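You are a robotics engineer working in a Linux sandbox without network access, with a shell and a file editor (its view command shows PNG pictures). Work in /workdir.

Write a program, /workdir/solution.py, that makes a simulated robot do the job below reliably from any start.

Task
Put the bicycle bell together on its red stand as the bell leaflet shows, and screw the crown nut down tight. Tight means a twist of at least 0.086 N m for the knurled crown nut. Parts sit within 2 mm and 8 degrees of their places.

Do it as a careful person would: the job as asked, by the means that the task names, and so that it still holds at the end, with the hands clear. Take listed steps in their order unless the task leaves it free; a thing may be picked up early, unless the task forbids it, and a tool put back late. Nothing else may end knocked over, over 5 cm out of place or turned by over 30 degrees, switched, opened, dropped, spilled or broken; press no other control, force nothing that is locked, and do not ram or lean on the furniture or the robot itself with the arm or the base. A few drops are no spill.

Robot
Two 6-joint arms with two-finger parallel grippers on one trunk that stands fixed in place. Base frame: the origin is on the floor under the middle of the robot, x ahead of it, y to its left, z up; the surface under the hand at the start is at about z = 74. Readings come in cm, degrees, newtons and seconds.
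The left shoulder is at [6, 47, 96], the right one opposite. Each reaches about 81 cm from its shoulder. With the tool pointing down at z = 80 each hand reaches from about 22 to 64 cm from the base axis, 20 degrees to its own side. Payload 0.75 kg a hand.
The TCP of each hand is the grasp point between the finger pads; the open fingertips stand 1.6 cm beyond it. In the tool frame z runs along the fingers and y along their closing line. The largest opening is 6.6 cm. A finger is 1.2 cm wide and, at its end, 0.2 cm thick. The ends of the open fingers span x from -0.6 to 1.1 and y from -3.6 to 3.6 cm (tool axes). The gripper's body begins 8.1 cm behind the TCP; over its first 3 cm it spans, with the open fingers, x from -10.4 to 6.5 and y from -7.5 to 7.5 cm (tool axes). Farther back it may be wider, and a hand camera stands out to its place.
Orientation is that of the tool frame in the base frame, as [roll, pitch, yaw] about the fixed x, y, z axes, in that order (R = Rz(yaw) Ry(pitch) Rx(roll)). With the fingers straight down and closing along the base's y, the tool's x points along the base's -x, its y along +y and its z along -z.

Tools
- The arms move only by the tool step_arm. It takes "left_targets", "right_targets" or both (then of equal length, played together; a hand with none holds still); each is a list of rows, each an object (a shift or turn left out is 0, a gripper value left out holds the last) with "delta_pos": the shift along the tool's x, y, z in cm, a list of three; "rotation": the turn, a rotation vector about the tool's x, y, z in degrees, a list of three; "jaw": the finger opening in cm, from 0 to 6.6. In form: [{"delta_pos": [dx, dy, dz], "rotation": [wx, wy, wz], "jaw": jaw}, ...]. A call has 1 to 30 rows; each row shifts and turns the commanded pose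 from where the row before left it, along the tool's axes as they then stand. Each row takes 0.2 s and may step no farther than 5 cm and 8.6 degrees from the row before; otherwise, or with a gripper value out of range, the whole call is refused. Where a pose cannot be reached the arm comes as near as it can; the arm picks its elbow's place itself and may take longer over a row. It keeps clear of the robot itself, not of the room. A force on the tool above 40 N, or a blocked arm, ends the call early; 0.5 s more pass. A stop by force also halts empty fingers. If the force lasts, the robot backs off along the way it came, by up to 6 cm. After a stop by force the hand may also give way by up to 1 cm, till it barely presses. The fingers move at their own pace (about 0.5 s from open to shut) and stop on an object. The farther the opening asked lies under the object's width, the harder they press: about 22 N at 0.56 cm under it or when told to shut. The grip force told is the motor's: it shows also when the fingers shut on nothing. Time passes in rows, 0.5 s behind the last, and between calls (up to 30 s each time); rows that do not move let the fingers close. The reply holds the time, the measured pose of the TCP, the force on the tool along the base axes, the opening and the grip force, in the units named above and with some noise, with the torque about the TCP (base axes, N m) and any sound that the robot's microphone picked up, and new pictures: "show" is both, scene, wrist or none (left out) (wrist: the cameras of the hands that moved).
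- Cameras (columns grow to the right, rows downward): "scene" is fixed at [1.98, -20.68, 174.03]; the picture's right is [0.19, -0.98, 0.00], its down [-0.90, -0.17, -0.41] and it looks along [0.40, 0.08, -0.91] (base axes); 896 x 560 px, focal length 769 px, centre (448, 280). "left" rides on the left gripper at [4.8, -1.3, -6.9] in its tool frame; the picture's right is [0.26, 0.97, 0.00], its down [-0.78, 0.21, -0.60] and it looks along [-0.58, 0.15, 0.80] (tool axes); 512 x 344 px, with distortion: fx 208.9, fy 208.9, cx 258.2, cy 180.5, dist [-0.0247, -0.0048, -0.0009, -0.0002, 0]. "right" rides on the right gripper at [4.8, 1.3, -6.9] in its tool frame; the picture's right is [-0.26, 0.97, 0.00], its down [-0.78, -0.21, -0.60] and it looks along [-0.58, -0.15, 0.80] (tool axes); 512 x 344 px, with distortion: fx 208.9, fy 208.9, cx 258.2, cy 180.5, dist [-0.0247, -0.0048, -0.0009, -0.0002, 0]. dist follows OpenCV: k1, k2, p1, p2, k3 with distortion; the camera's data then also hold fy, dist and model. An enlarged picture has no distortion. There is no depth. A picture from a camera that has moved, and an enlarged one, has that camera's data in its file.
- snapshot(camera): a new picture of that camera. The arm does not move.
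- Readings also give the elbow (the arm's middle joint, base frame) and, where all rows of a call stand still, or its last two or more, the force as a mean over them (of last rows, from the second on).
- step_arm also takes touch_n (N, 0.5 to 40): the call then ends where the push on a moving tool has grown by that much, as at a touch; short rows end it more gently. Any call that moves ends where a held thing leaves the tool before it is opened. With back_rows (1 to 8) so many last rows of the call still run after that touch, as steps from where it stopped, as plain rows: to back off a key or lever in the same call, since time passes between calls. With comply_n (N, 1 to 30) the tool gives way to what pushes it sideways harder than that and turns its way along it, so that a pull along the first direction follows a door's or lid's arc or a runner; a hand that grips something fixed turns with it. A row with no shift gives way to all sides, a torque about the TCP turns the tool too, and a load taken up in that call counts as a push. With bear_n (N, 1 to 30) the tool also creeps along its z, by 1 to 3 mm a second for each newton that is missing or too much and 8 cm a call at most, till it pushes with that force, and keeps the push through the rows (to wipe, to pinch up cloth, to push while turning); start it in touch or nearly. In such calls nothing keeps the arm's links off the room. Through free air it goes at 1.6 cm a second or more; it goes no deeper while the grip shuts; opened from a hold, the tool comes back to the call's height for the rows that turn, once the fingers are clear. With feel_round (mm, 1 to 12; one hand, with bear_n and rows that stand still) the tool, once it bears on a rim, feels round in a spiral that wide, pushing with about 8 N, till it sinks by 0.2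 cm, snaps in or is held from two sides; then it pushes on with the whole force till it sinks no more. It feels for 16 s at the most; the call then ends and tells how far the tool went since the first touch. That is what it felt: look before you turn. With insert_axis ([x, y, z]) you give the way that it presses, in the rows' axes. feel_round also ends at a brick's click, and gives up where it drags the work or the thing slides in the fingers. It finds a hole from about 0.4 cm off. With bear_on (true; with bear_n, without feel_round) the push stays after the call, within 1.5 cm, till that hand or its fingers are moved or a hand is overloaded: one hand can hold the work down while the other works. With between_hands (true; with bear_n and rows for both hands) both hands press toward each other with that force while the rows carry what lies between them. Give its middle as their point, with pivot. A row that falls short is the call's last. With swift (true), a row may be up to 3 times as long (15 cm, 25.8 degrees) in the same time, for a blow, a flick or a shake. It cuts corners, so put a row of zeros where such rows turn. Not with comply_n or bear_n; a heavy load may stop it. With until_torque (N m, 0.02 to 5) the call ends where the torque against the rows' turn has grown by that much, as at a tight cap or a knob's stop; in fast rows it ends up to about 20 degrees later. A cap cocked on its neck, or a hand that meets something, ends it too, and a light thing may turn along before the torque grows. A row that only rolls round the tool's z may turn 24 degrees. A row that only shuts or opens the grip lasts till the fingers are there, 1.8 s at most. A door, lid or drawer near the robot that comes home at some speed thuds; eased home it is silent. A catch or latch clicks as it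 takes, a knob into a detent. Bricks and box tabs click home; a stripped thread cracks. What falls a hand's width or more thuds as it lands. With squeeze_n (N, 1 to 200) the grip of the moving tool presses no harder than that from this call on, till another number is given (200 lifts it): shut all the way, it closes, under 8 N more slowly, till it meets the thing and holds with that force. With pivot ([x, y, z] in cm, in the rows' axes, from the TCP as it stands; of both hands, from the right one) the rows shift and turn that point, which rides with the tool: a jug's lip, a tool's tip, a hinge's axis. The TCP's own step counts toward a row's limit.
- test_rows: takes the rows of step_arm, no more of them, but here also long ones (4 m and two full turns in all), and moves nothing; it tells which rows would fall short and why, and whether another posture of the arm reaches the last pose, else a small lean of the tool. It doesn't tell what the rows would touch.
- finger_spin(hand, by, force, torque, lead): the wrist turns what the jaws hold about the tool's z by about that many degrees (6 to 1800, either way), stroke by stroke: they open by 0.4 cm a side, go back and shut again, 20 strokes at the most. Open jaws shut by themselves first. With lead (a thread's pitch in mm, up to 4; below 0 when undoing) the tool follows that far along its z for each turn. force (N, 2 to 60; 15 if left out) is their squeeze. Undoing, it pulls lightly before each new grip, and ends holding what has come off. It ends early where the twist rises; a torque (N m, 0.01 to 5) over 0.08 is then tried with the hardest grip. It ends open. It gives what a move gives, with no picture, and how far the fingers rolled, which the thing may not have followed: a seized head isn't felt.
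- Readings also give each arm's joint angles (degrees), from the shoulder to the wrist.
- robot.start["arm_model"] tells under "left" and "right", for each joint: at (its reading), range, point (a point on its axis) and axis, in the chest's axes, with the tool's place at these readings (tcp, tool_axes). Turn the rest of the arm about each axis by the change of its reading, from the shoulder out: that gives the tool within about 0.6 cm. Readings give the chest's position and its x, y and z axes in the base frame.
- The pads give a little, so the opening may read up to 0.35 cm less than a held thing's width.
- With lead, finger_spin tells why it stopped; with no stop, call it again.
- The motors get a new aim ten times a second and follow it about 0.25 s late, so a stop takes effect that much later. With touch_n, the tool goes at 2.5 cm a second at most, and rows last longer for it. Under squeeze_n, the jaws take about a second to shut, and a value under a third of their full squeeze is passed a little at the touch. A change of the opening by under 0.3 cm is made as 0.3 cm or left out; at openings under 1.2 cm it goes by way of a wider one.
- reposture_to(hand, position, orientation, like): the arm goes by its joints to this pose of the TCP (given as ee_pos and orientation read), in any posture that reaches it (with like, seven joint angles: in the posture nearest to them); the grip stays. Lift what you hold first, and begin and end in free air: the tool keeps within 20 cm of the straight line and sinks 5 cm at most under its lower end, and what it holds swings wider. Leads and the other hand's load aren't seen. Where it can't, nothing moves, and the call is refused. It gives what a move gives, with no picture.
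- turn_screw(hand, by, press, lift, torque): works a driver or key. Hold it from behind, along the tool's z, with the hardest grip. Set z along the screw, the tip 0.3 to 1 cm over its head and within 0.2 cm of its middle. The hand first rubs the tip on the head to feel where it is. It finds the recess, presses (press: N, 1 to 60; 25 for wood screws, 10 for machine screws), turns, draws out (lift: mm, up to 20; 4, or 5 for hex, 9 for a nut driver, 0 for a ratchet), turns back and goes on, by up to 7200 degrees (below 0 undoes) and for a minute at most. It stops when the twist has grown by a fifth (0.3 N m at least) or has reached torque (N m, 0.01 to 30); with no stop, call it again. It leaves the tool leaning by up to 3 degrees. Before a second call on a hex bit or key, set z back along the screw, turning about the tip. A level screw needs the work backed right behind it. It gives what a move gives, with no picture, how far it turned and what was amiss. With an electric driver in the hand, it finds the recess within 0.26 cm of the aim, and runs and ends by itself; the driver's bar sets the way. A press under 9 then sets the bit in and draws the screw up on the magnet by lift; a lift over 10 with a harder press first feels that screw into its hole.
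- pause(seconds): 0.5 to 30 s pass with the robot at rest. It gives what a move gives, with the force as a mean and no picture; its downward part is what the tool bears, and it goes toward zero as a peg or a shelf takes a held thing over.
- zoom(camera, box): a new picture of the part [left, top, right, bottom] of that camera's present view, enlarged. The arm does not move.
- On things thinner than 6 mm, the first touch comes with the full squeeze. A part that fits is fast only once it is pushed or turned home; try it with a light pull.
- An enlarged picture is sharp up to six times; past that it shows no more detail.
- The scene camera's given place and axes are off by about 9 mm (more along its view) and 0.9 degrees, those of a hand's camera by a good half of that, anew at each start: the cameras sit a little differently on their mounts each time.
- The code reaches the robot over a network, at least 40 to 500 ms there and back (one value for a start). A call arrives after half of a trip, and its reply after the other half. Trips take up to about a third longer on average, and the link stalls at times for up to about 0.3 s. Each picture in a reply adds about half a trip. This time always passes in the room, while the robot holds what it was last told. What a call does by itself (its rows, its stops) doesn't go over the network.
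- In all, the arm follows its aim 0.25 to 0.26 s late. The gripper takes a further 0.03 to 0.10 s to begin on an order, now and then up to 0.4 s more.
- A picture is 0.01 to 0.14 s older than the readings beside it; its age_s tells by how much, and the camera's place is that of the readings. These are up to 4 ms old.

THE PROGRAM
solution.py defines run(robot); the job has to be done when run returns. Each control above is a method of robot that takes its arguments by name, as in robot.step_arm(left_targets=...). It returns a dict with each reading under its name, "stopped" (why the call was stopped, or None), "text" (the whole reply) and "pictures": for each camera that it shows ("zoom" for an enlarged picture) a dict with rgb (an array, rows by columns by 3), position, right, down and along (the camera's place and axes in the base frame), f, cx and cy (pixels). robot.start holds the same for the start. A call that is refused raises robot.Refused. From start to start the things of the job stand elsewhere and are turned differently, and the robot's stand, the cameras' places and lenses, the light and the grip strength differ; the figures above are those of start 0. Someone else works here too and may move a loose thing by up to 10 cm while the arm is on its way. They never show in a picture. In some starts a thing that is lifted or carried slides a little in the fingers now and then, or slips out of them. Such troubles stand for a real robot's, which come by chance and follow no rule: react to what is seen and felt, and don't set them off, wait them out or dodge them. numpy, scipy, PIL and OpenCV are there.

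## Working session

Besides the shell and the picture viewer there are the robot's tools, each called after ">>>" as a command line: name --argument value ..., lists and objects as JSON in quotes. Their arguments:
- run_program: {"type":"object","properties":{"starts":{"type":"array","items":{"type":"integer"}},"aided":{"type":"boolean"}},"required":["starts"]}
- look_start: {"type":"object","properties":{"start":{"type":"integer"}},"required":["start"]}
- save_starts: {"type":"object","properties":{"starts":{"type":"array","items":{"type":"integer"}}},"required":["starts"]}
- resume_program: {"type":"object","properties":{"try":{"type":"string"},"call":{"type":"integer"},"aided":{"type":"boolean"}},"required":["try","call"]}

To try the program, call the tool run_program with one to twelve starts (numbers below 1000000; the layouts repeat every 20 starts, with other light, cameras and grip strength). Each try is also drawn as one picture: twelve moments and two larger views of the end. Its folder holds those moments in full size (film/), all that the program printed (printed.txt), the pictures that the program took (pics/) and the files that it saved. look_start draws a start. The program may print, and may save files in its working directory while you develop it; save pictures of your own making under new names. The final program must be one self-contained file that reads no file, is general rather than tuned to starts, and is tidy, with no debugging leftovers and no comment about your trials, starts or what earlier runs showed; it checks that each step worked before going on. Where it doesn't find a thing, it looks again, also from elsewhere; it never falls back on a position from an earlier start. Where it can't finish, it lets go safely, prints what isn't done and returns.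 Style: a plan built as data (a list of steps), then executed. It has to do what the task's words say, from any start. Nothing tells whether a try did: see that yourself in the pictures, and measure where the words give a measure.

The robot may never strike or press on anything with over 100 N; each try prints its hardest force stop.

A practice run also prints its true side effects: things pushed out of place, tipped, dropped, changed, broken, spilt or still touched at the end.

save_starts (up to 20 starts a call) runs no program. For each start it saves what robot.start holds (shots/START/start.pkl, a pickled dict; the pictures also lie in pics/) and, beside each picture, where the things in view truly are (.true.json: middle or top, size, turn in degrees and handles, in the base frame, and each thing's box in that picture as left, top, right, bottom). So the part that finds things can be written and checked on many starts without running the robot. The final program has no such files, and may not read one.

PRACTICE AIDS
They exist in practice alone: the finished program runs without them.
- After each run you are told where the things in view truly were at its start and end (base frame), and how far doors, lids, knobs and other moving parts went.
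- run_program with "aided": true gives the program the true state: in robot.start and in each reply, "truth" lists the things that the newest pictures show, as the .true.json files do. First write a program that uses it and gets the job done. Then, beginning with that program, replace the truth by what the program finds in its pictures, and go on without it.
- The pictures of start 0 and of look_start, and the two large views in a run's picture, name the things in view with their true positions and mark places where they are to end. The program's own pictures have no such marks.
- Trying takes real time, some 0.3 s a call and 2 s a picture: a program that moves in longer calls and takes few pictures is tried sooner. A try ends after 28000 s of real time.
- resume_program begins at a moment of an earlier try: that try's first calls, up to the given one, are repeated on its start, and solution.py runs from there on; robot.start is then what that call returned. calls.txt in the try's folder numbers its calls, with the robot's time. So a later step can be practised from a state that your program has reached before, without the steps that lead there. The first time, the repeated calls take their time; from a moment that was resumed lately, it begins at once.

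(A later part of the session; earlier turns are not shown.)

```bash
cd /workdir && cat dev/arm.py dev/kit.py
```

```text
# ---------------------------------------------------------------- the gripper

# The hand's frame has the tool's axes and lies midway between the fingertips.
TIPS = pose((0.36, 0, 1.6))
WIDEST = 6.6
# A finger's sections: distance behind the tip, then its back, front, inner and outer face.
FINGER = np.array([(0.0, -0.5, 0.5, -0.01, 0.16), (3.0, -1.63, 1.05, 0.31, 1.55), (4.5, -2.2, 1.33, 0.47, 2.24),
                   (5.6, -2.6, 2.45, 0.4, 2.5), (7.0, -3.0, 2.7, 0.2, 2.6), (9.7, -3.0, 2.7, 0.2, 2.6)])
# The body and the camera: back, front, half width, and distance behind the tips.
BODY = ((-10.8, 6.2, 7.5, 9.7), (3.0, 6.4, 2.8, 7.6))


def finger_sections(jaw, side):
    return np.array([[(x, side * (jaw / 2 + y), -behind) for x, y in
                      ((back, inner), (front, inner), (front, outer), (back, outer))[::side]]
                     for behind, back, front, inner, outer in FINGER[::-1]])


def fingers(jaw, sections=len(FINGER)):
    stacks = [finger_sections(jaw, side)[-sections:] for side in (1, -1)]
    return join([loft([*stack, np.tile(stack[-1].mean(0), (4, 1))], 0) for stack in stacks])


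def gripper_corners(jaw):
    body = [(x, y, -behind) for back, front, half, behind in BODY for x in (back, front) for y in (-half, half)]
    return np.r_[finger_sections(jaw, 1)[-2:].reshape(-1, 3), finger_sections(jaw, -1)[-2:].reshape(-1, 3), body]


def gripper_distance(points, narrow, wide):
    """How far points of the hand's frame lie from the gripper while its jaws move between two openings."""
    x, y, z = points[..., 0], np.abs(points[..., 1]), points[..., 2]
    back, front, inner, outer = (np.interp(-z, FINGER[:, 0], column) for column in FINGER.T[1:])
    distance = np.maximum.reduce([z, 0.93 * (back - x), x - front, narrow / 2 + inner - y, 0.9 * (y - wide / 2 - outer)])
    for back, front, half, behind in BODY:
        distance = np.minimum(distance, np.maximum.reduce([z + behind, back - x, x - front, y - half]) - 0.3)
    return distance


# ---------------------------------------------------------------- the arms

# The middle of the area that both hands reach, at the height of a board on the table, in the base frame.
WORKPLACE = np.array([44.0, 0.0, 74.9])


class Setback(Exception):
    """A step did not go as planned."""


def joint_rates(forward, q, pivot):
    """The step about the pivot that one degree of each joint makes."""
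    here = forward(q)
    return np.transpose([gap(moved, here, pivot) / 0.01 for moved in forward(q + 0.01 * np.eye(6))])


class Chain:
    """An arm as its motors read it. Tool poses are given from the shoulder, along the chest's axes."""

    LOW, HIGH = np.array([-150, -60, 27, -100, 14, -165]), np.array([150, 66, 160, 100, 120, 165])
    SOFTNESS, FRICTION = np.array([0, 1.4, 0.7, 4.0, 2.1, 10]), np.array([0.18, 0.28, 0.28, 0.11, 0.3, 0.15])
    # A joint that doesn't slide still creeps towards its aim, with these time constants in seconds.
    CREEP = np.array([18, 46, 14, 40, 45, 100])

    def __init__(self, start, hand):
        model = start['arm_model'][hand]
        shoulder, elbow, wrist = np.array(model['point'])[[1, 3, 5]]
        self.upper, self.fore, self.last = np.linalg.norm([elbow - shoulder, wrist - elbow, model['tcp'] - wrist], axis=1)
        self.bend = np.degrees(np.arccos(unit(elbow - shoulder)[2])) - model['at'][1]
        self.root = pose(np.round(start['chest position'], 1) + shoulder)

    def forward(self, q):
        waist, shoulder, elbow, roll, pitch, spin = np.moveaxis(q, -1, 0)
        return (about(2, waist) @ about(1, shoulder + self.bend) @ pose(UP * self.upper) @ about(1, elbow - self.bend)
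                @ pose(UP * self.fore) @ about(2, roll) @ about(1, pitch) @ about(2, spin) @ pose(UP * self.last))

    def backward(self, tool):
        x, y, z = np.moveaxis(tool[..., :3, 3] - self.last * tool[..., :3, 2], -1, 0)
        span, waist, lean = np.sqrt(x * x + y * y + z * z), np.arctan2(y, x), np.arctan2(np.hypot(x, y), z)
        rise, fall = (np.arccos(np.clip((a * a + span * span - b * b) / (2 * a * span), -1, 1))
                      for a, b in ((self.upper, self.fore), (self.fore, self.upper)))
        w = np.swapaxes(about(2, np.degrees(waist)) @ about(1, np.degrees(lean + fall)), -1, -2) @ tool
        angles = [waist, lean - rise, rise + fall, np.arctan2(w[..., 1, 2], w[..., 0, 2]),
                  np.arccos(np.clip(w[..., 2, 2], -1, 1)), np.arctan2(w[..., 2, 1], -w[..., 2, 0])]
        return np.degrees(np.stack(angles, axis=-1)) + [0, -self.bend, self.bend, 0, 0, 0]

    def allows(self, q):
        return np.all((q > self.LOW) & (q < self.HIGH), axis=-1)

    def holding(self, q):
        """The aim that just bears the arm's weight, and how far it may stray before friction lets a joint slide."""
        def height(q):
            return 0.384 * self.upper * np.cos(np.radians(q[..., 1] + self.bend)) + apply(self.forward(q), (-0.5, 0, -13.5))[..., 2]

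        lift = (height(q[..., None, :] + 0.01 * np.eye(6)) - height(q)[..., None]) / 0.01 * self.SOFTNESS
        return q + lift, self.FRICTION + 0.7 * np.abs(lift)


class Arm:
    """One arm, seen in the world frame: the stand's, with its origin on the board under the bell.

    The joints' offsets and the places of shoulder and camera are learnt from pictures of the stand."""

    DOUBT = np.array([2, 0.5, 0.5, 4, 2.5, 2.5, 0.5, 0.5, 0.6, 0.7, 0.7, 0.7, 10, 10, 1, 0.3, 0.3, 1])

    def __init__(self, robot, hand):
        self.robot, self.hand, self.side = robot, hand, 1 if hand == 'left' else -1
        self.chain, self.signs = Chain(robot.start, hand), np.array([-self.side, 1, 1, -self.side, 1, -self.side])
        self.read(robot.start)
        self.aim = self.q.copy()
        self.lens = robot.start['pictures'][hand]
        self.given_mount = inverse(self.chain.root @ self.chain.forward(self.q)) @ camera_pose(self.lens)
        self.palm = inverse(self.given_mount) @ TIPS
        self.given_root, self.sightings = pose(-WORKPLACE) @ self.chain.root, []
        self.errors, self.covariance = np.zeros(18), np.diag(self.DOUBT ** 2)
        self.load = self.held = None

    def read(self, reply):
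        """Merges the readings of the joints and of the tool's pose, both of which are rounded."""
        axes = Rotation.from_euler('xyz', reply[f'{self.hand}_orientation'], degrees=True).as_matrix()
        tool = inverse(self.chain.root) @ pose(reply[f'{self.hand}_ee_pos'], axes)
        q = np.delete(reply[f'{self.hand}_joint angles'], 2) * self.signs
        weight = np.array([4, 4, 4, 0.8, 0.8, 0.8])
        rates = joint_rates(self.chain.forward, q, tool[:3, 3]) * weight[:, None]
        misfit = gap(tool, self.chain.forward(q), tool[:3, 3]) * weight
        self.q = q + np.linalg.solve(rates.T @ rates + np.eye(6), rates.T @ misfit)
        self.jaw, self.time, self.reply = reply[f'{self.hand}_width'], reply['t'], reply

    # Calibration

    def links(self, errors):
        """The shoulder in the world and the camera on the tool."""
        return (nudge(errors[12:], self.given_root[:3, 3]) @ self.given_root,
                nudge(errors[6:12], self.given_mount[:3, 3]) @ self.given_mount)

    def camera_at(self, q, errors=None):
        errors = self.errors if errors is None else errors
        root, mount = self.links(errors)
        return root @ self.chain.forward(q + errors[:6]) @ mount

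    def hand_at(self, q):
        return self.camera_at(q) @ self.palm

    def joints_for(self, hand):
        root, mount = self.links(self.errors)
        return self.chain.backward(inverse(root) @ hand @ inverse(mount @ self.palm)) - self.errors[:6]

    def wrench(self, point, spin):
        """The hand with the last joint's axis through a point, leaning from the vertical no more than it must."""
        x, y, _ = point - self.shoulder
        hands = (spun(np.degrees(np.arctan2(y, x)), point) @ about(1, 180 - np.arange(25)) @ about(2, spin)
                 @ pose(-UP * TIPS[2, 3]) @ self.links(self.errors)[1] @ self.palm)
        return hands[np.argmax(self.joints_for(hands)[:, 2] > 40)]

    def strain(self, hands):
        """How ill the arm's posture suits fine work at these poses; infinite where it can't reach."""
        q = self.joints_for(hands)
        _, _, elbow, roll, pitch, spin = np.moveaxis(q, -1, 0)
        excess = np.maximum([(62 - elbow) / 14, np.abs(roll) / 60, (36 - pitch) / 14, (pitch - 105) / 10, (np.abs(spin) - 152) / 10], 0)
        return np.where(self.chain.allows(q), np.sum(excess ** 2, axis=0), np.inf)

    def obliquity(self, hands):
        """The angle from the vertical at which the camera sees the fingertips."""
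        return np.degrees(np.arccos(hands[..., 2, :3] @ unit(inverse(self.palm)[:3, 3])))

    @property
    def shoulder(self):
        return self.links(self.errors)[0][:3, 3]

    @property
    def pose(self):
        return self.hand_at(self.q)

    @property
    def twist(self):
        """The torque that works against a clockwise turn of the tool."""
        return -self.chain.forward(self.q)[:3, 2] @ self.reply[f'{self.hand}_moment']

    def doubt(self, q, pivot):
        """The covariance of a thing's pose, as this camera would see it."""
        here = self.camera_at(q)
        rates = np.transpose([gap(self.camera_at(q, self.errors + 0.01 * e), here, pivot) / 0.01 for e in np.eye(18)])
        return rates @ self.covariance @ rates.T + WOBBLE

    def learn(self, view, match, pivot):
        """Takes in where a picture shows the stand."""
        weight = np.linalg.cholesky(inverse(inverse(match.information + 1e-3 * np.eye(6)) + WOBBLE)).T
        self.sightings.append((view.q, inverse(match.pose) @ view.camera, weight))
        joints = np.array([q for q, _, _ in self.sightings])

        def misfit(errors):
            return np.concatenate([errors / self.DOUBT] + [weight @ gap(seen, camera, pivot) for (_, seen, weight), camera
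                                                           in zip(self.sightings, self.camera_at(joints, errors))])

        result = least_squares(misfit, self.errors, loss='soft_l1', f_scale=3, max_nfev=12)
        self.errors, self.covariance = result.x, inverse(result.jac.T @ result.jac + np.diag(0.01 / self.DOUBT ** 2))
        note('learn', self.hand, match.score, gap(self.sightings[-1][1], view.camera, pivot), gap(self.sightings[-1][1], self.camera_at(view.q), pivot))  #D

    # Pictures

    def picture(self, point, span):
        """An enlarged picture that shows about this many cm around the point, from top to bottom."""
        camera, lens = self.camera_at(self.q), self.lens
        local, size = apply(inverse(camera), point), np.array(lens['rgb'].shape[1::-1]) / 2
        half = size * np.clip(lens['f'] * span / local[2] / (2 * size[1]), 1 / 6, 1)
        middle = np.clip([lens['cx'], lens['cy']] + lens['f'] * local[:2] / local[2], half, 2 * size - half)
        reply = self.robot.zoom(camera=self.hand, box=np.r_[middle - half, middle + half].tolist())
        view = View(reply['pictures']['zoom'], camera)
        view.q, view.hand = self.q, self.pose
        view.fingers = fingers(self.jaw).at(view.hand)
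        record(self, view)  #D
        return view

    # Motion

    def rows(self, aims):
        poses = self.chain.forward(np.array([self.aim, *aims]))
        return [{'delta_pos': step[:3, 3].round(4).tolist(), 'rotation': turn_vector(step[:3, :3]).round(4).tolist()}
                for step in inverse(poses[:-1]) @ poses[1:]]

    def send(self, aims, jaw=None, **options):
        rows = self.rows(aims)
        if jaw is not None:
            rows[0]['jaw'] = float(np.clip(jaw, 0, WIDEST))
        for first in range(0, len(rows), 30):
            self.read(self.robot.step_arm(**{f'{self.hand}_targets': rows[first:first + 30]}, **options))
            self.aim = aims[:first + 30][-1]
            trace(self)  #D
            if self.reply['stopped']:
                reason = self.reply['stopped']
                self.halt()
                raise Setback(reason)

    def take_aim(self, aim):
        """Sets the commanded pose outright, whereas rows only move it on from wherever it is."""
        tool = self.chain.root @ self.chain.forward(aim)
        angles = Rotation.from_matrix(tool[:3, :3]).as_euler('xyz', degrees=True)
        try:
            self.read(self.robot.reposture_to(hand=self.hand, position=tool[:3, 3].tolist(), orientation=angles.tolist(),
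                                              like=np.insert(aim * self.signs, 2, 0).tolist()))
        except self.robot.Refused:
            note('   refused')  #D
            self.read(self.robot.step_arm(**{f'{self.hand}_targets': self.rows(np.linspace(self.aim, aim, 4)[1:])}))
        self.aim = aim
        trace(self)  #D

    def halt(self):
        """Aims so that the joints creep no further."""
        self.take_aim(self.chain.holding(self.q)[0])

    def follow(self, path, speed=1.0, **options):
        """Moves through the joint angles of a path, starting and ending gently and aiming ahead of the friction."""
        corners = np.array([self.q, *path])
        path = np.concatenate([np.linspace(a, b, int(np.abs(b - a).max() / 2) + 2) for a, b in zip(corners, corners[1:])])
        tools = self.chain.forward(path)
        steps = inverse(tools[:-1]) @ tools[1:]
        length = np.r_[0, np.cumsum(1e-9 + np.maximum.reduce([np.linalg.norm(steps[:, :3, 3], axis=1) / 3.0,
                                                              np.linalg.norm(turn_vector(steps[:, :3, :3]), axis=1) / 6.0,
                                                              np.abs(np.diff(path, axis=0)).max(1) / 7.5]))]
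        count = int(length[-1] / speed + 4.5)
        pace = np.minimum(np.minimum(np.arange(count) + 0.5, np.arange(count)[::-1] * 0.8 + 0.3), 3)
        marks = length[-1] * np.r_[0, 0, np.cumsum(pace)] / pace.sum()
        path = np.transpose([np.interp(marks, length, column) for column in path.T])
        aims, play = self.chain.holding(path)
        lead = self.aim - aims[0]
        for k, travel in enumerate(path[np.minimum(np.arange(len(path)) + 2, len(path) - 1)] - path):
            lead = np.clip(lead + np.clip(10 * travel, -0.7, 0.7), -0.88 * play[k], 0.88 * play[k])
            aims[k] += lead
        self.send(aims, **options)

    def shift(self, goal, speed=0.2, **options):
        """A short straight move."""
        self.follow(self.joints_for(between(self.pose, goal, 4)), speed, **options)

    def grip(self, jaw, **options):
        self.send([self.aim] * 3, jaw, **options)

    def spin(self, angle, pace, **options):
        """Turns the last joint alone, by so many degrees a row, and tells whether nothing stopped it."""
        try:
            self.send(np.linspace(self.aim, self.aim + angle * np.eye(6)[5], int(abs(angle) / pace) + 2)[1:], **options)
        except Setback:
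            return False
        return True

    def error(self, target, point):
        return gap(target, self.pose, apply(self.pose, point))

    def slide(self, target):
        """A short quick move, good to about a millimetre."""
        goal = self.joints_for(target)
        aim, play = self.chain.holding(goal)
        self.take_aim(aim + np.clip(8 * (goal - self.q), -0.92 * play, 0.92 * play))

    def creep(self, error, point):
        """Aims within the friction of the big joints, so that a point of the hand slowly makes up an error."""
        rates = joint_rates(self.hand_at, self.q, apply(self.pose, point))
        aim, play = self.chain.holding(self.q)
        scatter = np.linalg.norm(inverse(rates) * np.repeat([0.02, 0.11], 3), axis=1)
        push = np.maximum(0.9 * play - 1.1 * scatter, 0.02)[:3]
        weight = np.array([100, 100, 35])
        system = np.r_[weight[:, None] * rates[:3, :3] * push * 4 / self.chain.CREEP[:3], 0.25 * np.eye(3)]
        aim[:3] += push * lsq_linear(system, np.r_[weight * np.clip(error[:3], -0.12, 0.12), 0, 0, 0], (-1, 1)).x
        self.take_aim(aim)

    def wait(self, seconds):
        self.read(self.robot.pause(seconds=seconds))
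        trace(self)  #D

    def settle(self, target, across, along, point=(0, 0, 0), slides=4, rounds=50):
        """Brings a point of the hand to within these distances of its target, sideways and in height.

        Each new aim jolts the wrist a little, so an aim is kept for as long as it helps."""
        last = -np.inf
        t0, aims = self.time, 0  #D
        for _ in range(rounds):
            error = self.error(target, point)
            side, height, angle = np.linalg.norm(error[:2]), abs(error[2]), np.linalg.norm(error[3:])
            miss = (side / 0.03) ** 2 + height / 0.05
            if slides and (side > max(across, 0.16) or height > max(along, 0.25) or angle > 1.0):
                self.slide(target)
                slides, last = slides - 1, -np.inf
            elif side < across and height < along:
                break
            elif miss < last - 0.15:
                self.wait(1.5)
                last = miss
            else:
                self.creep(error, point)
                last = np.inf
                aims += 1  #D
        note('   settled', _, 'slides left', slides, 'aims', aims, 's', int(self.time - t0), error)  #D
        return side < across and height < along


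# ---------------------------------------------------------------- the kit

BOARD, TABLE = (-14.0, 12.0, -26.0, 26.0), -0.9
BELL = np.array([0.0, 0.0, 7.0])
PLATE = 6.21
LEVER_PIN, GEAR_PIN, SPRING_PIN, EAR_PIN = (-1.7, -0.8), (-0.1, 1.5), (0.9, -1.6), (0.12, 1.02)

FOOT = soft_box(-4.5, 4.5, -6.5, 6.5, 0.0, 1.98, 0.27)
CRADLE = join([soft_box(x, x + 0.79, y, y + 1.58, 1.7, 5.19, 0.25) for x in (-1.49, 0.7) for y in (-5.79, 4.21)])
HANDLEBAR = lathe([(0, -6.39), (1.06, -6.39), (1.06, 6.39), (0, 6.39)], count=32).at(pose((0, 0, 4.33)) @ about(0, 90))
BASE = join([lathe([(0, 5.92), (2.7, 5.92), (2.7, PLATE), (0, PLATE)], count=48),
             loft([[(*(2.55 * a), PLATE), (*(2.55 * a), 6.51), (*(2.7 * a), 6.51), (*(2.7 * a), PLATE)]
                   for a in circle(40, -94, 176)]),
             pin(0.53, PLATE, 6.49, 0), pin(0.38, 6.49, 8.75, 0.05), pin(0.245, 8.75, 9.7, 0.105),
             pin(0.2, PLATE, 7.08, 0.08, LEVER_PIN), pin(0.2, PLATE, 7.08, 0.08, GEAR_PIN),
             pin(0.35, PLATE, 6.45, 0, SPRING_PIN), pin(0.15, 6.45, 7.07, 0.07, SPRING_PIN)])
STAND = FOOT + CRADLE + HANDLEBAR + BASE
SURROUNDINGS = join([box(0, 0.5, -50, -5, 0, 33).at(pose((16.2, 0, TABLE)) @ about(1, 36)), box(16, 30, -5, 45, 4.5, 5)])
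HOMES = {'gear': spun(8.2, (-8.55, 11.5, 0.6)), 'pinion': spun(12.9, (-8.55, 19, 0.8)), 'rotor': spun(90, (-0.53, 12.5, 0.8)),
         'first ring': pose((-0.25, 20, 0.8)), 'second ring': pose((6.6, 20, 0.8))}
SUPPORTS = join([box(-10.5, -6.05, -15.34, -10.8, 0, 0.9), box(-8.8, -6.23, -20.26, -19.68, 0, 0.9),
                 pin(0.6, 0, 0.8, 0, (3.0, -20.55)), pin(0.21, 0.8, 1.14, 0, (3.0, -20.55)),
                 *(pin(0.55, 0, home[2, 3], 0, home[:2, 3]) for home in HOMES.values())])

# Each part has its origin where its bore meets its underside.
LEVER = join([prism([(2.5, -0.43), (2.5, 0.43), (0.56, 0.43), (0.47, 1.05), (0.14, 1.35), (-0.2, 1.09), (-0.28, 0.46), (-0.49, 0.15),
                     *teeth(191.9 + 4.83 * np.arange(-2, 3), 4.83, 2.24, 2.37, 0.8, 0.25), (-0.27, -0.43)], 0, 0.24, (0, 0)),
              tube(0.26, 0.435, 0.24, 0.67), pin(0.15, 0.24, 0.85, 0.07, EAR_PIN), soft_box(2.3, 3.79, -0.47, 0.51, 0, 1.5, 0.23)])
SPRING = join([tube(0.245, 0.35, 0, 0.29, (-1, 0)), tube(0.245, 0.35, 0, 0.29, (1, 0)),
               pin(0.26, -0.57, 0.57, 0).at(pose((0, 0, 0.3)) @ about(1, 90)).weighted(np.array([0.3, 0]))])
GEAR = cog(22, 0.226, 0.838, 0.935, 0.76, 0.3, 0.5).at(pose((0, 0, 0.3))) + tube(0.226, 0.45, 0, 0.3).weighted(0.2)
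PINION = cog(14, 0.407, 0.565, 0.662, 0.74, 0.29, 0.62)
WING = soft_box(0.59, 2.04, -0.48, 0.48, 0, 0.25, 0.06) + pin(0.18, 0.25, 0.85, 0.07, (1.5, 0))
ROTOR = bush(0.41, 0.675, 0.99) + WING + WING.at(spun(180))
RING = bush(0.268, 0.644, 0.395)
NUT = cog(20, 0.25, 0.739, 0.803, 0.73, 0.42, 0.905) + lathe(circle(6, 0, 90) * (0.725, 0.33) + (0, 0.905), count=20, crease=0)
DOME = lathe([(0.27, 2.1), (2.0, 1.5), (2.77, 0.5), (2.77, 0), (2.89, 0), *(circle(12, 0, 88.1) ** (0.7, 1) * (2.89, 1.75) + (0, 0.45)),
              (0.27, 2.1), (2.0, 1.5)], count=64)
DOME.weights[(DOME.edges[:, :2, 2].max(1) > 0.5) & (DOME.edges[:, :2, 2].max(1) < 2.09)] *= 0.3
DOME.weights[np.linalg.norm(DOME.edges[:, :2, :2], axis=2).max(1) < 0.3] *= 5


def pinches(centre, width, yaws, rolls=(0,), steepest=48, cost=0.0):
    """Poses of the hand that pinch a part at a point, as (pose, width, cost). With no yaw it closes along the part's y."""
    return [(spun(yaw, centre) @ about(0, roll) @ about(1, pitch + 180) @ pose((np.sign(pitch) * shift, 0, 0)), width,
             cost + shift + (roll / 20) ** 2 + (pitch / 50) ** 2)
            for yaw in yaws for roll in rolls for pitch in range(-steepest, steepest + 1, 6) for shift in (0, 0.25)]


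def all_round(count):
    return np.arange(count) * 360 / count


class Part:
    """A part of the bell: its shape, how it can be held and where it is thought to be.

    It looks the same in so many turns about its z, and its bore opens at its mouth."""

    def __init__(self, name, mesh, turns, grips, mouth=(0, 0, 0)):
        self.name, self.mesh, self.turns, self.mouth = name, mesh, turns, np.array(mouth, float)
        self.grips, self.widths, self.costs = (np.array(column) for column in zip(*grips))
        self.cloud = mesh.cloud(0.14)
        self.middle = (self.cloud.min(0) + self.cloud.max(0)) / 2
        self.radius = np.linalg.norm(self.cloud - self.middle, axis=1).max()
        self.pose, self.sketchbook = HOMES.get(name), None
        self.twins = about(2, all_round(turns))

    def apart(self, a, b):
        """How unlike two poses of the part look, in degrees, with a millimetre counting as two."""
        trace = np.trace((inverse(a) @ b @ self.twins)[:, :3, :3], axis1=1, axis2=2).max()
        return (np.degrees(np.arccos(np.clip(trace / 2 - 0.5, -1, 1)))
                + 20 * np.linalg.norm(apply(a, self.middle) - apply(b, self.middle)))


def make_parts():
    ring = pinches((0, 0, 0.15), 1.29, all_round(24))
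    return {part.name: part for part in (
        Part('lever', LEVER, 1, pinches((3.05, 0.02, 0.6), 0.98, (0, 180))
             + pinches((3.05, 0.02, 0.75), 1.49, (90, 270), steepest=66, cost=0.5)),
        Part('spring', SPRING, 2, pinches((0, 0, 0.22), 0.52, (0, 180), range(-24, 25, 6))
             + pinches((0, 0, 0.14), 2.7, (90, 270), steepest=66, cost=3)),
        Part('gear', GEAR, 22, pinches((0, 0, 0.48), 1.87, all_round(22))),
        Part('pinion', PINION, 14, pinches((0, 0, 0.26), 1.32, all_round(28))),
        Part('rotor', ROTOR, 2, pinches((0, 0, 0.5), 1.35, [side + yaw for side in (0, 180) for yaw in range(-45, 46, 9)])),
        Part('first ring', RING, 24, ring), Part('second ring', RING, 24, ring),
        Part('dome', DOME, 24, pinches((0, 0, 0.27), 5.78, all_round(24), steepest=36), mouth=(0, 0, 2.1)),
        Part('nut', NUT, 20, pinches((0, 0, 0.42), 1.6, all_round(20), steepest=60)))}
```

```bash
cd /workdir && cat dev/room.py dev/cal.py dev/find.py
```

```text
# ---------------------------------------------------------------- keeping clear

DOWN = about(1, 180)
ATTITUDES = np.array([about(2, yaw) @ about(1, pitch) @ about(0, roll) @ DOWN for yaw in range(0, 360, 15)
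                      for pitch in range(-45, 46, 9) for roll in range(-30, 31, 10)])


def floor(points, margin=0.1):
    x, y = points[..., 0], points[..., 1]
    on_board = (x > BOARD[0] - margin) & (x < BOARD[1] + margin) & (y > BOARD[2] - margin) & (y < BOARD[3] + margin)
    return np.where(on_board, 0.0, TABLE)


class Room:
    """What the hands have to keep clear of, as named clouds of points."""

    def __init__(self):
        self.clouds = {'base': BASE.cloud(0.14), 'stand': (FOOT + CRADLE + HANDLEBAR).cloud(0.5),
                       'supports': SUPPORTS.cloud(0.3), 'surroundings': SURROUNDINGS.cloud(2.0)}

    def put(self, part, where):
        part.pose = where
        if where is None:
            self.clouds.pop(part.name, None)
        else:
            self.clouds[part.name] = apply(where, part.cloud)

    def points(self, skip=()):
        return np.concatenate([cloud for name, cloud in self.clouds.items() if name not in skip])

    def clearance(self, hands, narrow, wide, skip=()):
        """For each pose of the hand, how near the gripper comes to anything."""
        corners = apply(hands, gripper_corners(wide))
        points = self.points(skip)
        points = points[np.linalg.norm(points - hands[:, :3, 3].mean(0), axis=1) < 22 + np.ptp(hands[:, :3, 3], axis=0).max()]
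        nearest = np.min(corners[..., 2] - floor(corners, 0.3) - np.repeat([0, 0.5], [16, 8]), axis=1)
        return np.minimum(nearest, gripper_distance(apply(inverse(hands), points), narrow, wide).min(1, initial=9))

    def load_clearance(self, hands, load, skip=()):
        """For each pose of the hand, how near the points that it carries come to anything."""
        points = apply(hands, load)
        distance = cKDTree(self.points(skip)).query(points, distance_upper_bound=3)[0]
        return np.minimum(distance, points[..., 2] - floor(points)).min(1)

    def route(self, arm, goal, jaw):
        """Joint angles that lead to the goal, rising as little as keeps the hand and its load clear."""
        start, best = arm.pose, (-np.inf, None)
        for rise in (0, 2, 4, 7, 11, 16):
            ends = []
            for end in (start, goal):
                height = min(rise, max(20 - end[2, 3], 0))
                inward = unit((arm.shoulder - end[:3, 3]) * (1, 1, 0)) * max(height - 4, 0) * 0.4
                ends.append(arm.joints_for(between(end, pose(UP * height + inward) @ end, 4)))
            count = int(np.abs(ends[1][-1] - ends[0][-1]).max() / 4) + 6
            path = np.r_[ends[0], np.linspace(ends[0][-1], ends[1][-1], count), ends[1][::-1], arm.joints_for(goal)[None]]
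            hands = arm.hand_at(path)
            room = self.clearance(hands, min(jaw, arm.jaw), max(jaw, arm.jaw))
            if arm.load:
                room = np.minimum(room, self.load_clearance(hands, apply(arm.held, arm.load.cloud[::6])))
            away = np.minimum(*(np.linalg.norm(hands[:, :3, 3] - end[:3, 3], axis=1) + least
                                for end, least in ((start, min(room[0], 0.4) - 0.2), (goal, min(room[-1], 0.4) - 0.2))))
            spare = np.min(room - np.minimum(away * np.where(away > 0, 0.4, 1), 2.0)) - 3 * np.any(path[:, 2] < 16)
            if spare > best[0]:
                best = spare, path
            if spare >= 0:
                break
        return best[1]

    def go(self, arm, goal, jaw=None):
        arm.follow(self.route(arm, goal, arm.jaw if jaw is None else jaw), 0.7 if arm.load else 1.0, jaw=jaw)
        arm.halt()

    def vantage(self, arm, point, distance, cost, margin=1.5):
        """The cheapest free pose from which the camera sees the point between the open fingers."""
        eye = inverse(arm.palm)[:3, 3]
        hands = pose(point) @ ATTITUDES @ pose(-eye - distance * unit((0.6, 0, 0.9) - eye))
        joints = arm.joints_for(hands)
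        allowed = arm.chain.allows(joints)
        hands, joints = hands[allowed], joints[allowed]
        order = np.argsort(cost(unit(apply(hands, eye) - point), joints))
        for first in range(0, len(order), 20):
            batch = hands[order[first:first + 20]]
            free = batch[self.clearance(batch, WIDEST, WIDEST) > margin]
            if len(free):
                return free[0]
        return None

    def park(self, arm):
        self.go(arm, arm.hand_at(np.array([3.0 * arm.side, -20, 112, 0, 88, 0])), WIDEST)


# ---------------------------------------------------------------- calibration

# Views of the stand: its distance from the camera, and the wrist's three angles.
STAND_VIEWS = ((25, 0, 70, 0), (22, 0, 50, -50), (21, 25, 75, -110), (20, 0, 75, -160), (20, -25, 60, -60), (19, 0, 35, 20),
               (19, 25, 65, 70), (18, -15, 70, 150), (30, 0, 100, 90))


def red_patches(view):
    """The places where the stand may be, by the red patches of a picture, the likeliest first."""
    red, green, blue = cv2.GaussianBlur(view.rgb, (0, 0), 1.5).astype(float).transpose(2, 0, 1)
    redness = np.minimum(red - 3 * green + 2 * blue, red - green) / (red + green + blue + 30)
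    found = []
    for level in (0.02, 0.04, 0.07, 0.11, 0.16):
        mask = cv2.morphologyEx((redness > level).astype(np.uint8), cv2.MORPH_CLOSE, np.ones((11, 11), np.uint8))
        for contour in cv2.findContours(mask, cv2.RETR_EXTERNAL, cv2.CHAIN_APPROX_SIMPLE)[0]:
            middle, size, _ = cv2.minAreaRect(view.on_level(contour[:, 0], 1.7)[:, :2].astype(np.float32))
            found.append((np.linalg.norm(np.sort(size) - (9.5, 13.5)), np.array([*middle, 0])))
    places = []
    for misfit, place in sorted(found, key=lambda item: item[0]):
        if misfit < 7 and np.linalg.norm(place) < 25 and all(np.linalg.norm(place - other) > 1.5 for other in places):
            places.append(place)
    return places[:3]


def find_stand(arm, room):
    """Looks down at the table till the stand is recognised, and ties the arm to it."""
    for waist, shoulder, elbow, pitch in ((-57, 25, 55, 108), (-45, 20, 62, 115), (-35, 15, 70, 105), (-45, 5, 80, 85)):
        arm.follow([np.array([waist * arm.side, shoulder, elbow, 0, pitch, 0])], jaw=WIDEST)
        arm.halt()
        wide = arm.picture(apply(arm.camera_at(arm.q), (0, 0, 30)), 60)
        for place in red_patches(wide):
            view = arm.picture(place + 4 * UP, 24)
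            match = best_fit(view, STAND, pose(place), np.diag([0.6, 0.6, 1, 3, 3, 3]) ** 2, 0.5, 8, cover=view.fingers,
                             pivot=place + 4 * UP)
            note('stand?', place, match.score)  #D
            if match.score > 0.38:
                arm.learn(view, match, BELL)
                return
    raise Setback('the red stand was not found')


def see_stand(arm, cover=None, span=13, tries=6):
    view = arm.picture(BELL - 2.5 * UP, span)
    cover = view.fingers if cover is None else view.fingers + cover
    return view, best_fit(view, STAND, pose(), arm.doubt(arm.q, BELL), 0.45, tries, cover=cover, pivot=BELL)


def calibrate(arm, room):
    find_stand(arm, room)
    for distance, roll, pitch, spin in STAND_VIEWS:
        wish = np.array([roll * arm.side, pitch, spin * arm.side])
        goal = room.vantage(arm, BELL - 2 * UP, distance, lambda _, q: np.linalg.norm((q[:, 3:] - wish) * (1, 1, 0.5), axis=1), 3)
        if goal is not None:
            room.go(arm, goal)
            view, match = see_stand(arm)
            show(view, STAND.at(match.pose), 'stand %.2f' % match.score)  #D
            if match.score > 0.38:
                arm.learn(view, match, BELL)
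    if len(arm.sightings) < 6:
        raise Setback('the stand was not seen well enough')


def find_fingertips(arm, room):
    """Measures where the fingers are from the camera, with the bare board behind them."""
    for y in (17, 10, 22):
        room.go(arm, room.vantage(arm, np.array([-3.0, y * arm.side, 0]), 17, lambda sight, q: np.abs(q[:, 5]) / 200 - sight[:, 2]))
        seen = []
        for jaw in (2.0, WIDEST):
            arm.grip(jaw)
            view = arm.picture(apply(arm.pose, (-0.6, 0, -0.8)), 6.5 if jaw > 3 else 4)
            seen.append((view, arm.jaw))
        step, covariance = np.zeros(6), np.diag([0.4, 0.4, 0.5, 0.6, 0.6, 0.6]) ** 2
        scores = []
        for view, jaw in seen[::-1] + seen:
            view.camera = inverse(arm.palm)
            belief = Belief(nudge(step, np.zeros(3)), covariance)
            match = best_fit(view, fingers(jaw, 2), belief.pose, covariance + 1e-5 * np.eye(6), 0.8, 6)
            scores.append(match.score)
            belief.take(match, 1e-5 * np.eye(6))
            step, covariance = gap(belief.pose, pose(), np.zeros(3)), belief.covariance
            show(view, fingers(jaw, 2).at(belief.pose), 'fingers %.2f' % match.score)  #D
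        note('fingers', step, scores)  #D
        if min(scores[2:]) > 0.65:
            arm.palm = arm.palm @ belief.pose
            return
    raise Setback('the fingertips were not seen well enough')


# ---------------------------------------------------------------- finding parts

def sphere(count):
    z, angle = 1 - (2 * np.arange(count) + 1) / count, np.arange(count) * np.pi * (3 - 5 ** 0.5)
    return np.c_[np.sqrt(1 - z * z)[:, None] * np.c_[np.cos(angle), np.sin(angle)], z]


def righting(ups):
    """The turns that bring these directions to the vertical."""
    axes = unit(np.cross(ups, UP) + (1e-9, 0, 0))
    return pose(np.zeros_like(ups), turn(axes * np.degrees(np.arccos(np.clip(ups[..., 2:], -1, 1)))))


class Sketchbook:
    """The ways in which a part may lie, and short strokes along its edges as they show from all sides."""

    SIDES, STROKES = sphere(160), 56

    def __init__(self, part):
        ups = np.r_[[UP], sphere(90)] if part.turns < 3 else np.insert(circle(13, 0, 180)[:, ::-1], 1, 0, axis=1)
        lying = righting(ups) @ pose(-part.middle)
        heights = apply(lying, part.cloud)[..., 2]
        lying = (pose(np.outer(-heights.min(1), UP)) @ lying)[np.ptp(heights, axis=1) < min(3.6, 1.5 * part.radius + 0.8)]
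        yaws = all_round(int(np.clip(16 * part.radius, 24, 48)))
        self.poses = (about(2, yaws[yaws < 360 / (2 if part.turns == 2 else 1)])[:, None] @ lying).reshape(-1, 4, 4)
        self.middle, self.strokes = part.middle, []
        blank = {'rgb': np.zeros((300, 300, 3), np.uint8), 'f': 3000 / part.radius, 'cx': 150, 'cy': 150}
        view = View(blank, pose())
        for turned in inverse(righting(-self.SIDES)):
            view.camera = pose(part.middle) @ turned @ pose(-25 * UP)
            points, normals, weight, edge, _ = view.outline(part.mesh, spacing=5)
            outward = (normals * np.sign(np.sum(normals * (view.project(points)[0] - 150), 1))[:, None]) @ (1, 1j)
            weight = weight / np.sqrt(np.exp(-np.abs(outward[:, None] - outward) ** 2 / 0.2) @ weight)
            order = np.argsort(np.round(np.angle(outward / np.sqrt(weight @ outward ** 2 + 1e-9) * (1 - 1j)) * 4), kind='stable')
            marks = (np.arange(self.STROKES) + 0.5) / self.STROKES * weight.sum()
            chosen = order[np.searchsorted(np.cumsum(weight[order]), marks)]
            along = unit(np.diff(part.mesh.edges[edge[chosen], :2], axis=1)[:, 0])
            self.strokes.append(np.r_[points[chosen], points[chosen] + 0.05 * along])
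        self.strokes = np.array(self.strokes)

    def shadows(self, eye):
        """For each pose, where the strokes show on the level it lies on, and in which of eight directions they run."""
        sides = np.argmax((apply(inverse(self.poses), eye) - self.middle) @ self.SIDES.T, axis=1)
        points = apply(self.poses, self.strokes[sides])
        start, end = np.split((eye + (points - eye) * eye[2] / (eye[2] - points[..., 2:]))[..., :2], 2, axis=1)
        x, y = np.moveaxis(end - start, -1, 0)
        return start, np.round(np.arctan2(y, x) * 8 / np.pi).astype(int) % 8


def edge_maps(view, spot, count, pixel, cover):
    """How clearly edges of eight directions show on the level around a spot, in cells of two pixels."""
    ticks = pixel * np.arange(-2 * count, 2 * count + 1)
    pixels, depth = view.project(spot + np.stack(np.meshgrid(ticks, ticks, 0, indexing='ij'), -1)[:, :, 0])
    pixels, shrink = pixels.astype(np.float32), pixel * view.f / np.median(depth)
    flat = cv2.remap(cv2.GaussianBlur(np.sqrt(view.rgb.astype(np.float32) + 8), (0, 0), 0.7 * max(shrink, 1)), pixels, None,
                     cv2.INTER_LINEAR, borderMode=cv2.BORDER_REPLICATE)
    bare = cv2.erode(cv2.remap(np.uint8(~view.mask(cover)), pixels, None, cv2.INTER_NEAREST), np.ones((7, 7), np.uint8))
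    gx, gy = np.gradient(flat, axis=(0, 1))
    maps = []
    for c, s in circle(16)[:8]:
        clear = np.maximum(np.linalg.norm(gy * c - gx * s, axis=2) - 1.1 * np.linalg.norm(gx * c + gy * s, axis=2), 0) ** 2
        clear = cv2.dilate(bare * clear / (clear + 0.04), np.ones((3, 3), np.uint8))
        maps.append((cv2.GaussianBlur(clear, (0, 0), 0.6) - 0.8 * cv2.GaussianBlur(clear, (0, 0), 12))[::2, ::2])
    return np.array(maps, np.float32)


def scan(view, part, spot, reach, pixel, cover):
    """The poses in which a part may lie on the level around a spot, with their merits, the best first."""
    if part.sketchbook is None:
        part.sketchbook = Sketchbook(part)
    points, directions = part.sketchbook.shadows(view.eye - spot)
    cells, steps = np.round(points / pixel / 2).astype(int), int(reach / pixel / 2)
    margin = np.abs(cells).max()
    windows = sliding_window_view(edge_maps(view, spot, margin + steps, pixel, cover), (2 * steps + 1,) * 2, axis=(1, 2))
    merits, places = [], []
    for direction, cell in zip(directions, cells + margin):
        quarters = windows[direction.reshape(4, -1), *cell.T.reshape(2, 4, -1)].mean(1)
        total = np.prod(np.maximum(quarters, 0) + 0.02, axis=0)
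        merits.append(total.max() ** 0.25)
        places.append((*np.divmod(total.argmax(), len(total)), steps))
    poses = pose(spot + (np.array(places) - steps) * 2 * pixel) @ part.sketchbook.poses
    merits = np.array(merits) + 0.015 * poses[:, 2, 2]
    order = np.argsort(-merits)
    return merits[order], poses[order]


def recognise(view, part, spot, reach, pixel, cover, count):
    """The best match of a part near a spot, from so many unlike poses that the scan offers."""
    guesses, matches = [], []
    for guess in scan(view, part, spot, reach, pixel, cover)[1][:40 * count]:
        if len(guesses) < count and all(part.apart(guess, other) > 25 for other in guesses):
            guesses.append(guess)
            match = Match(guess)
            for spread in ((0.06, 0.06, 0.3, 7, 7, 5), (0.03, 0.03, 0.3, 4, 4, 3)):
                match = fit([view], part.mesh, match.pose, np.array(spread), cover, apply(match.pose, part.middle))
            matches.append(match)
    _LOG['matches'] = matches  #D
    return max(matches, key=lambda match: (match.score - 0.1) * match.count ** 0.5 * (1 + 0.1 * match.pose[2, 2]))
```

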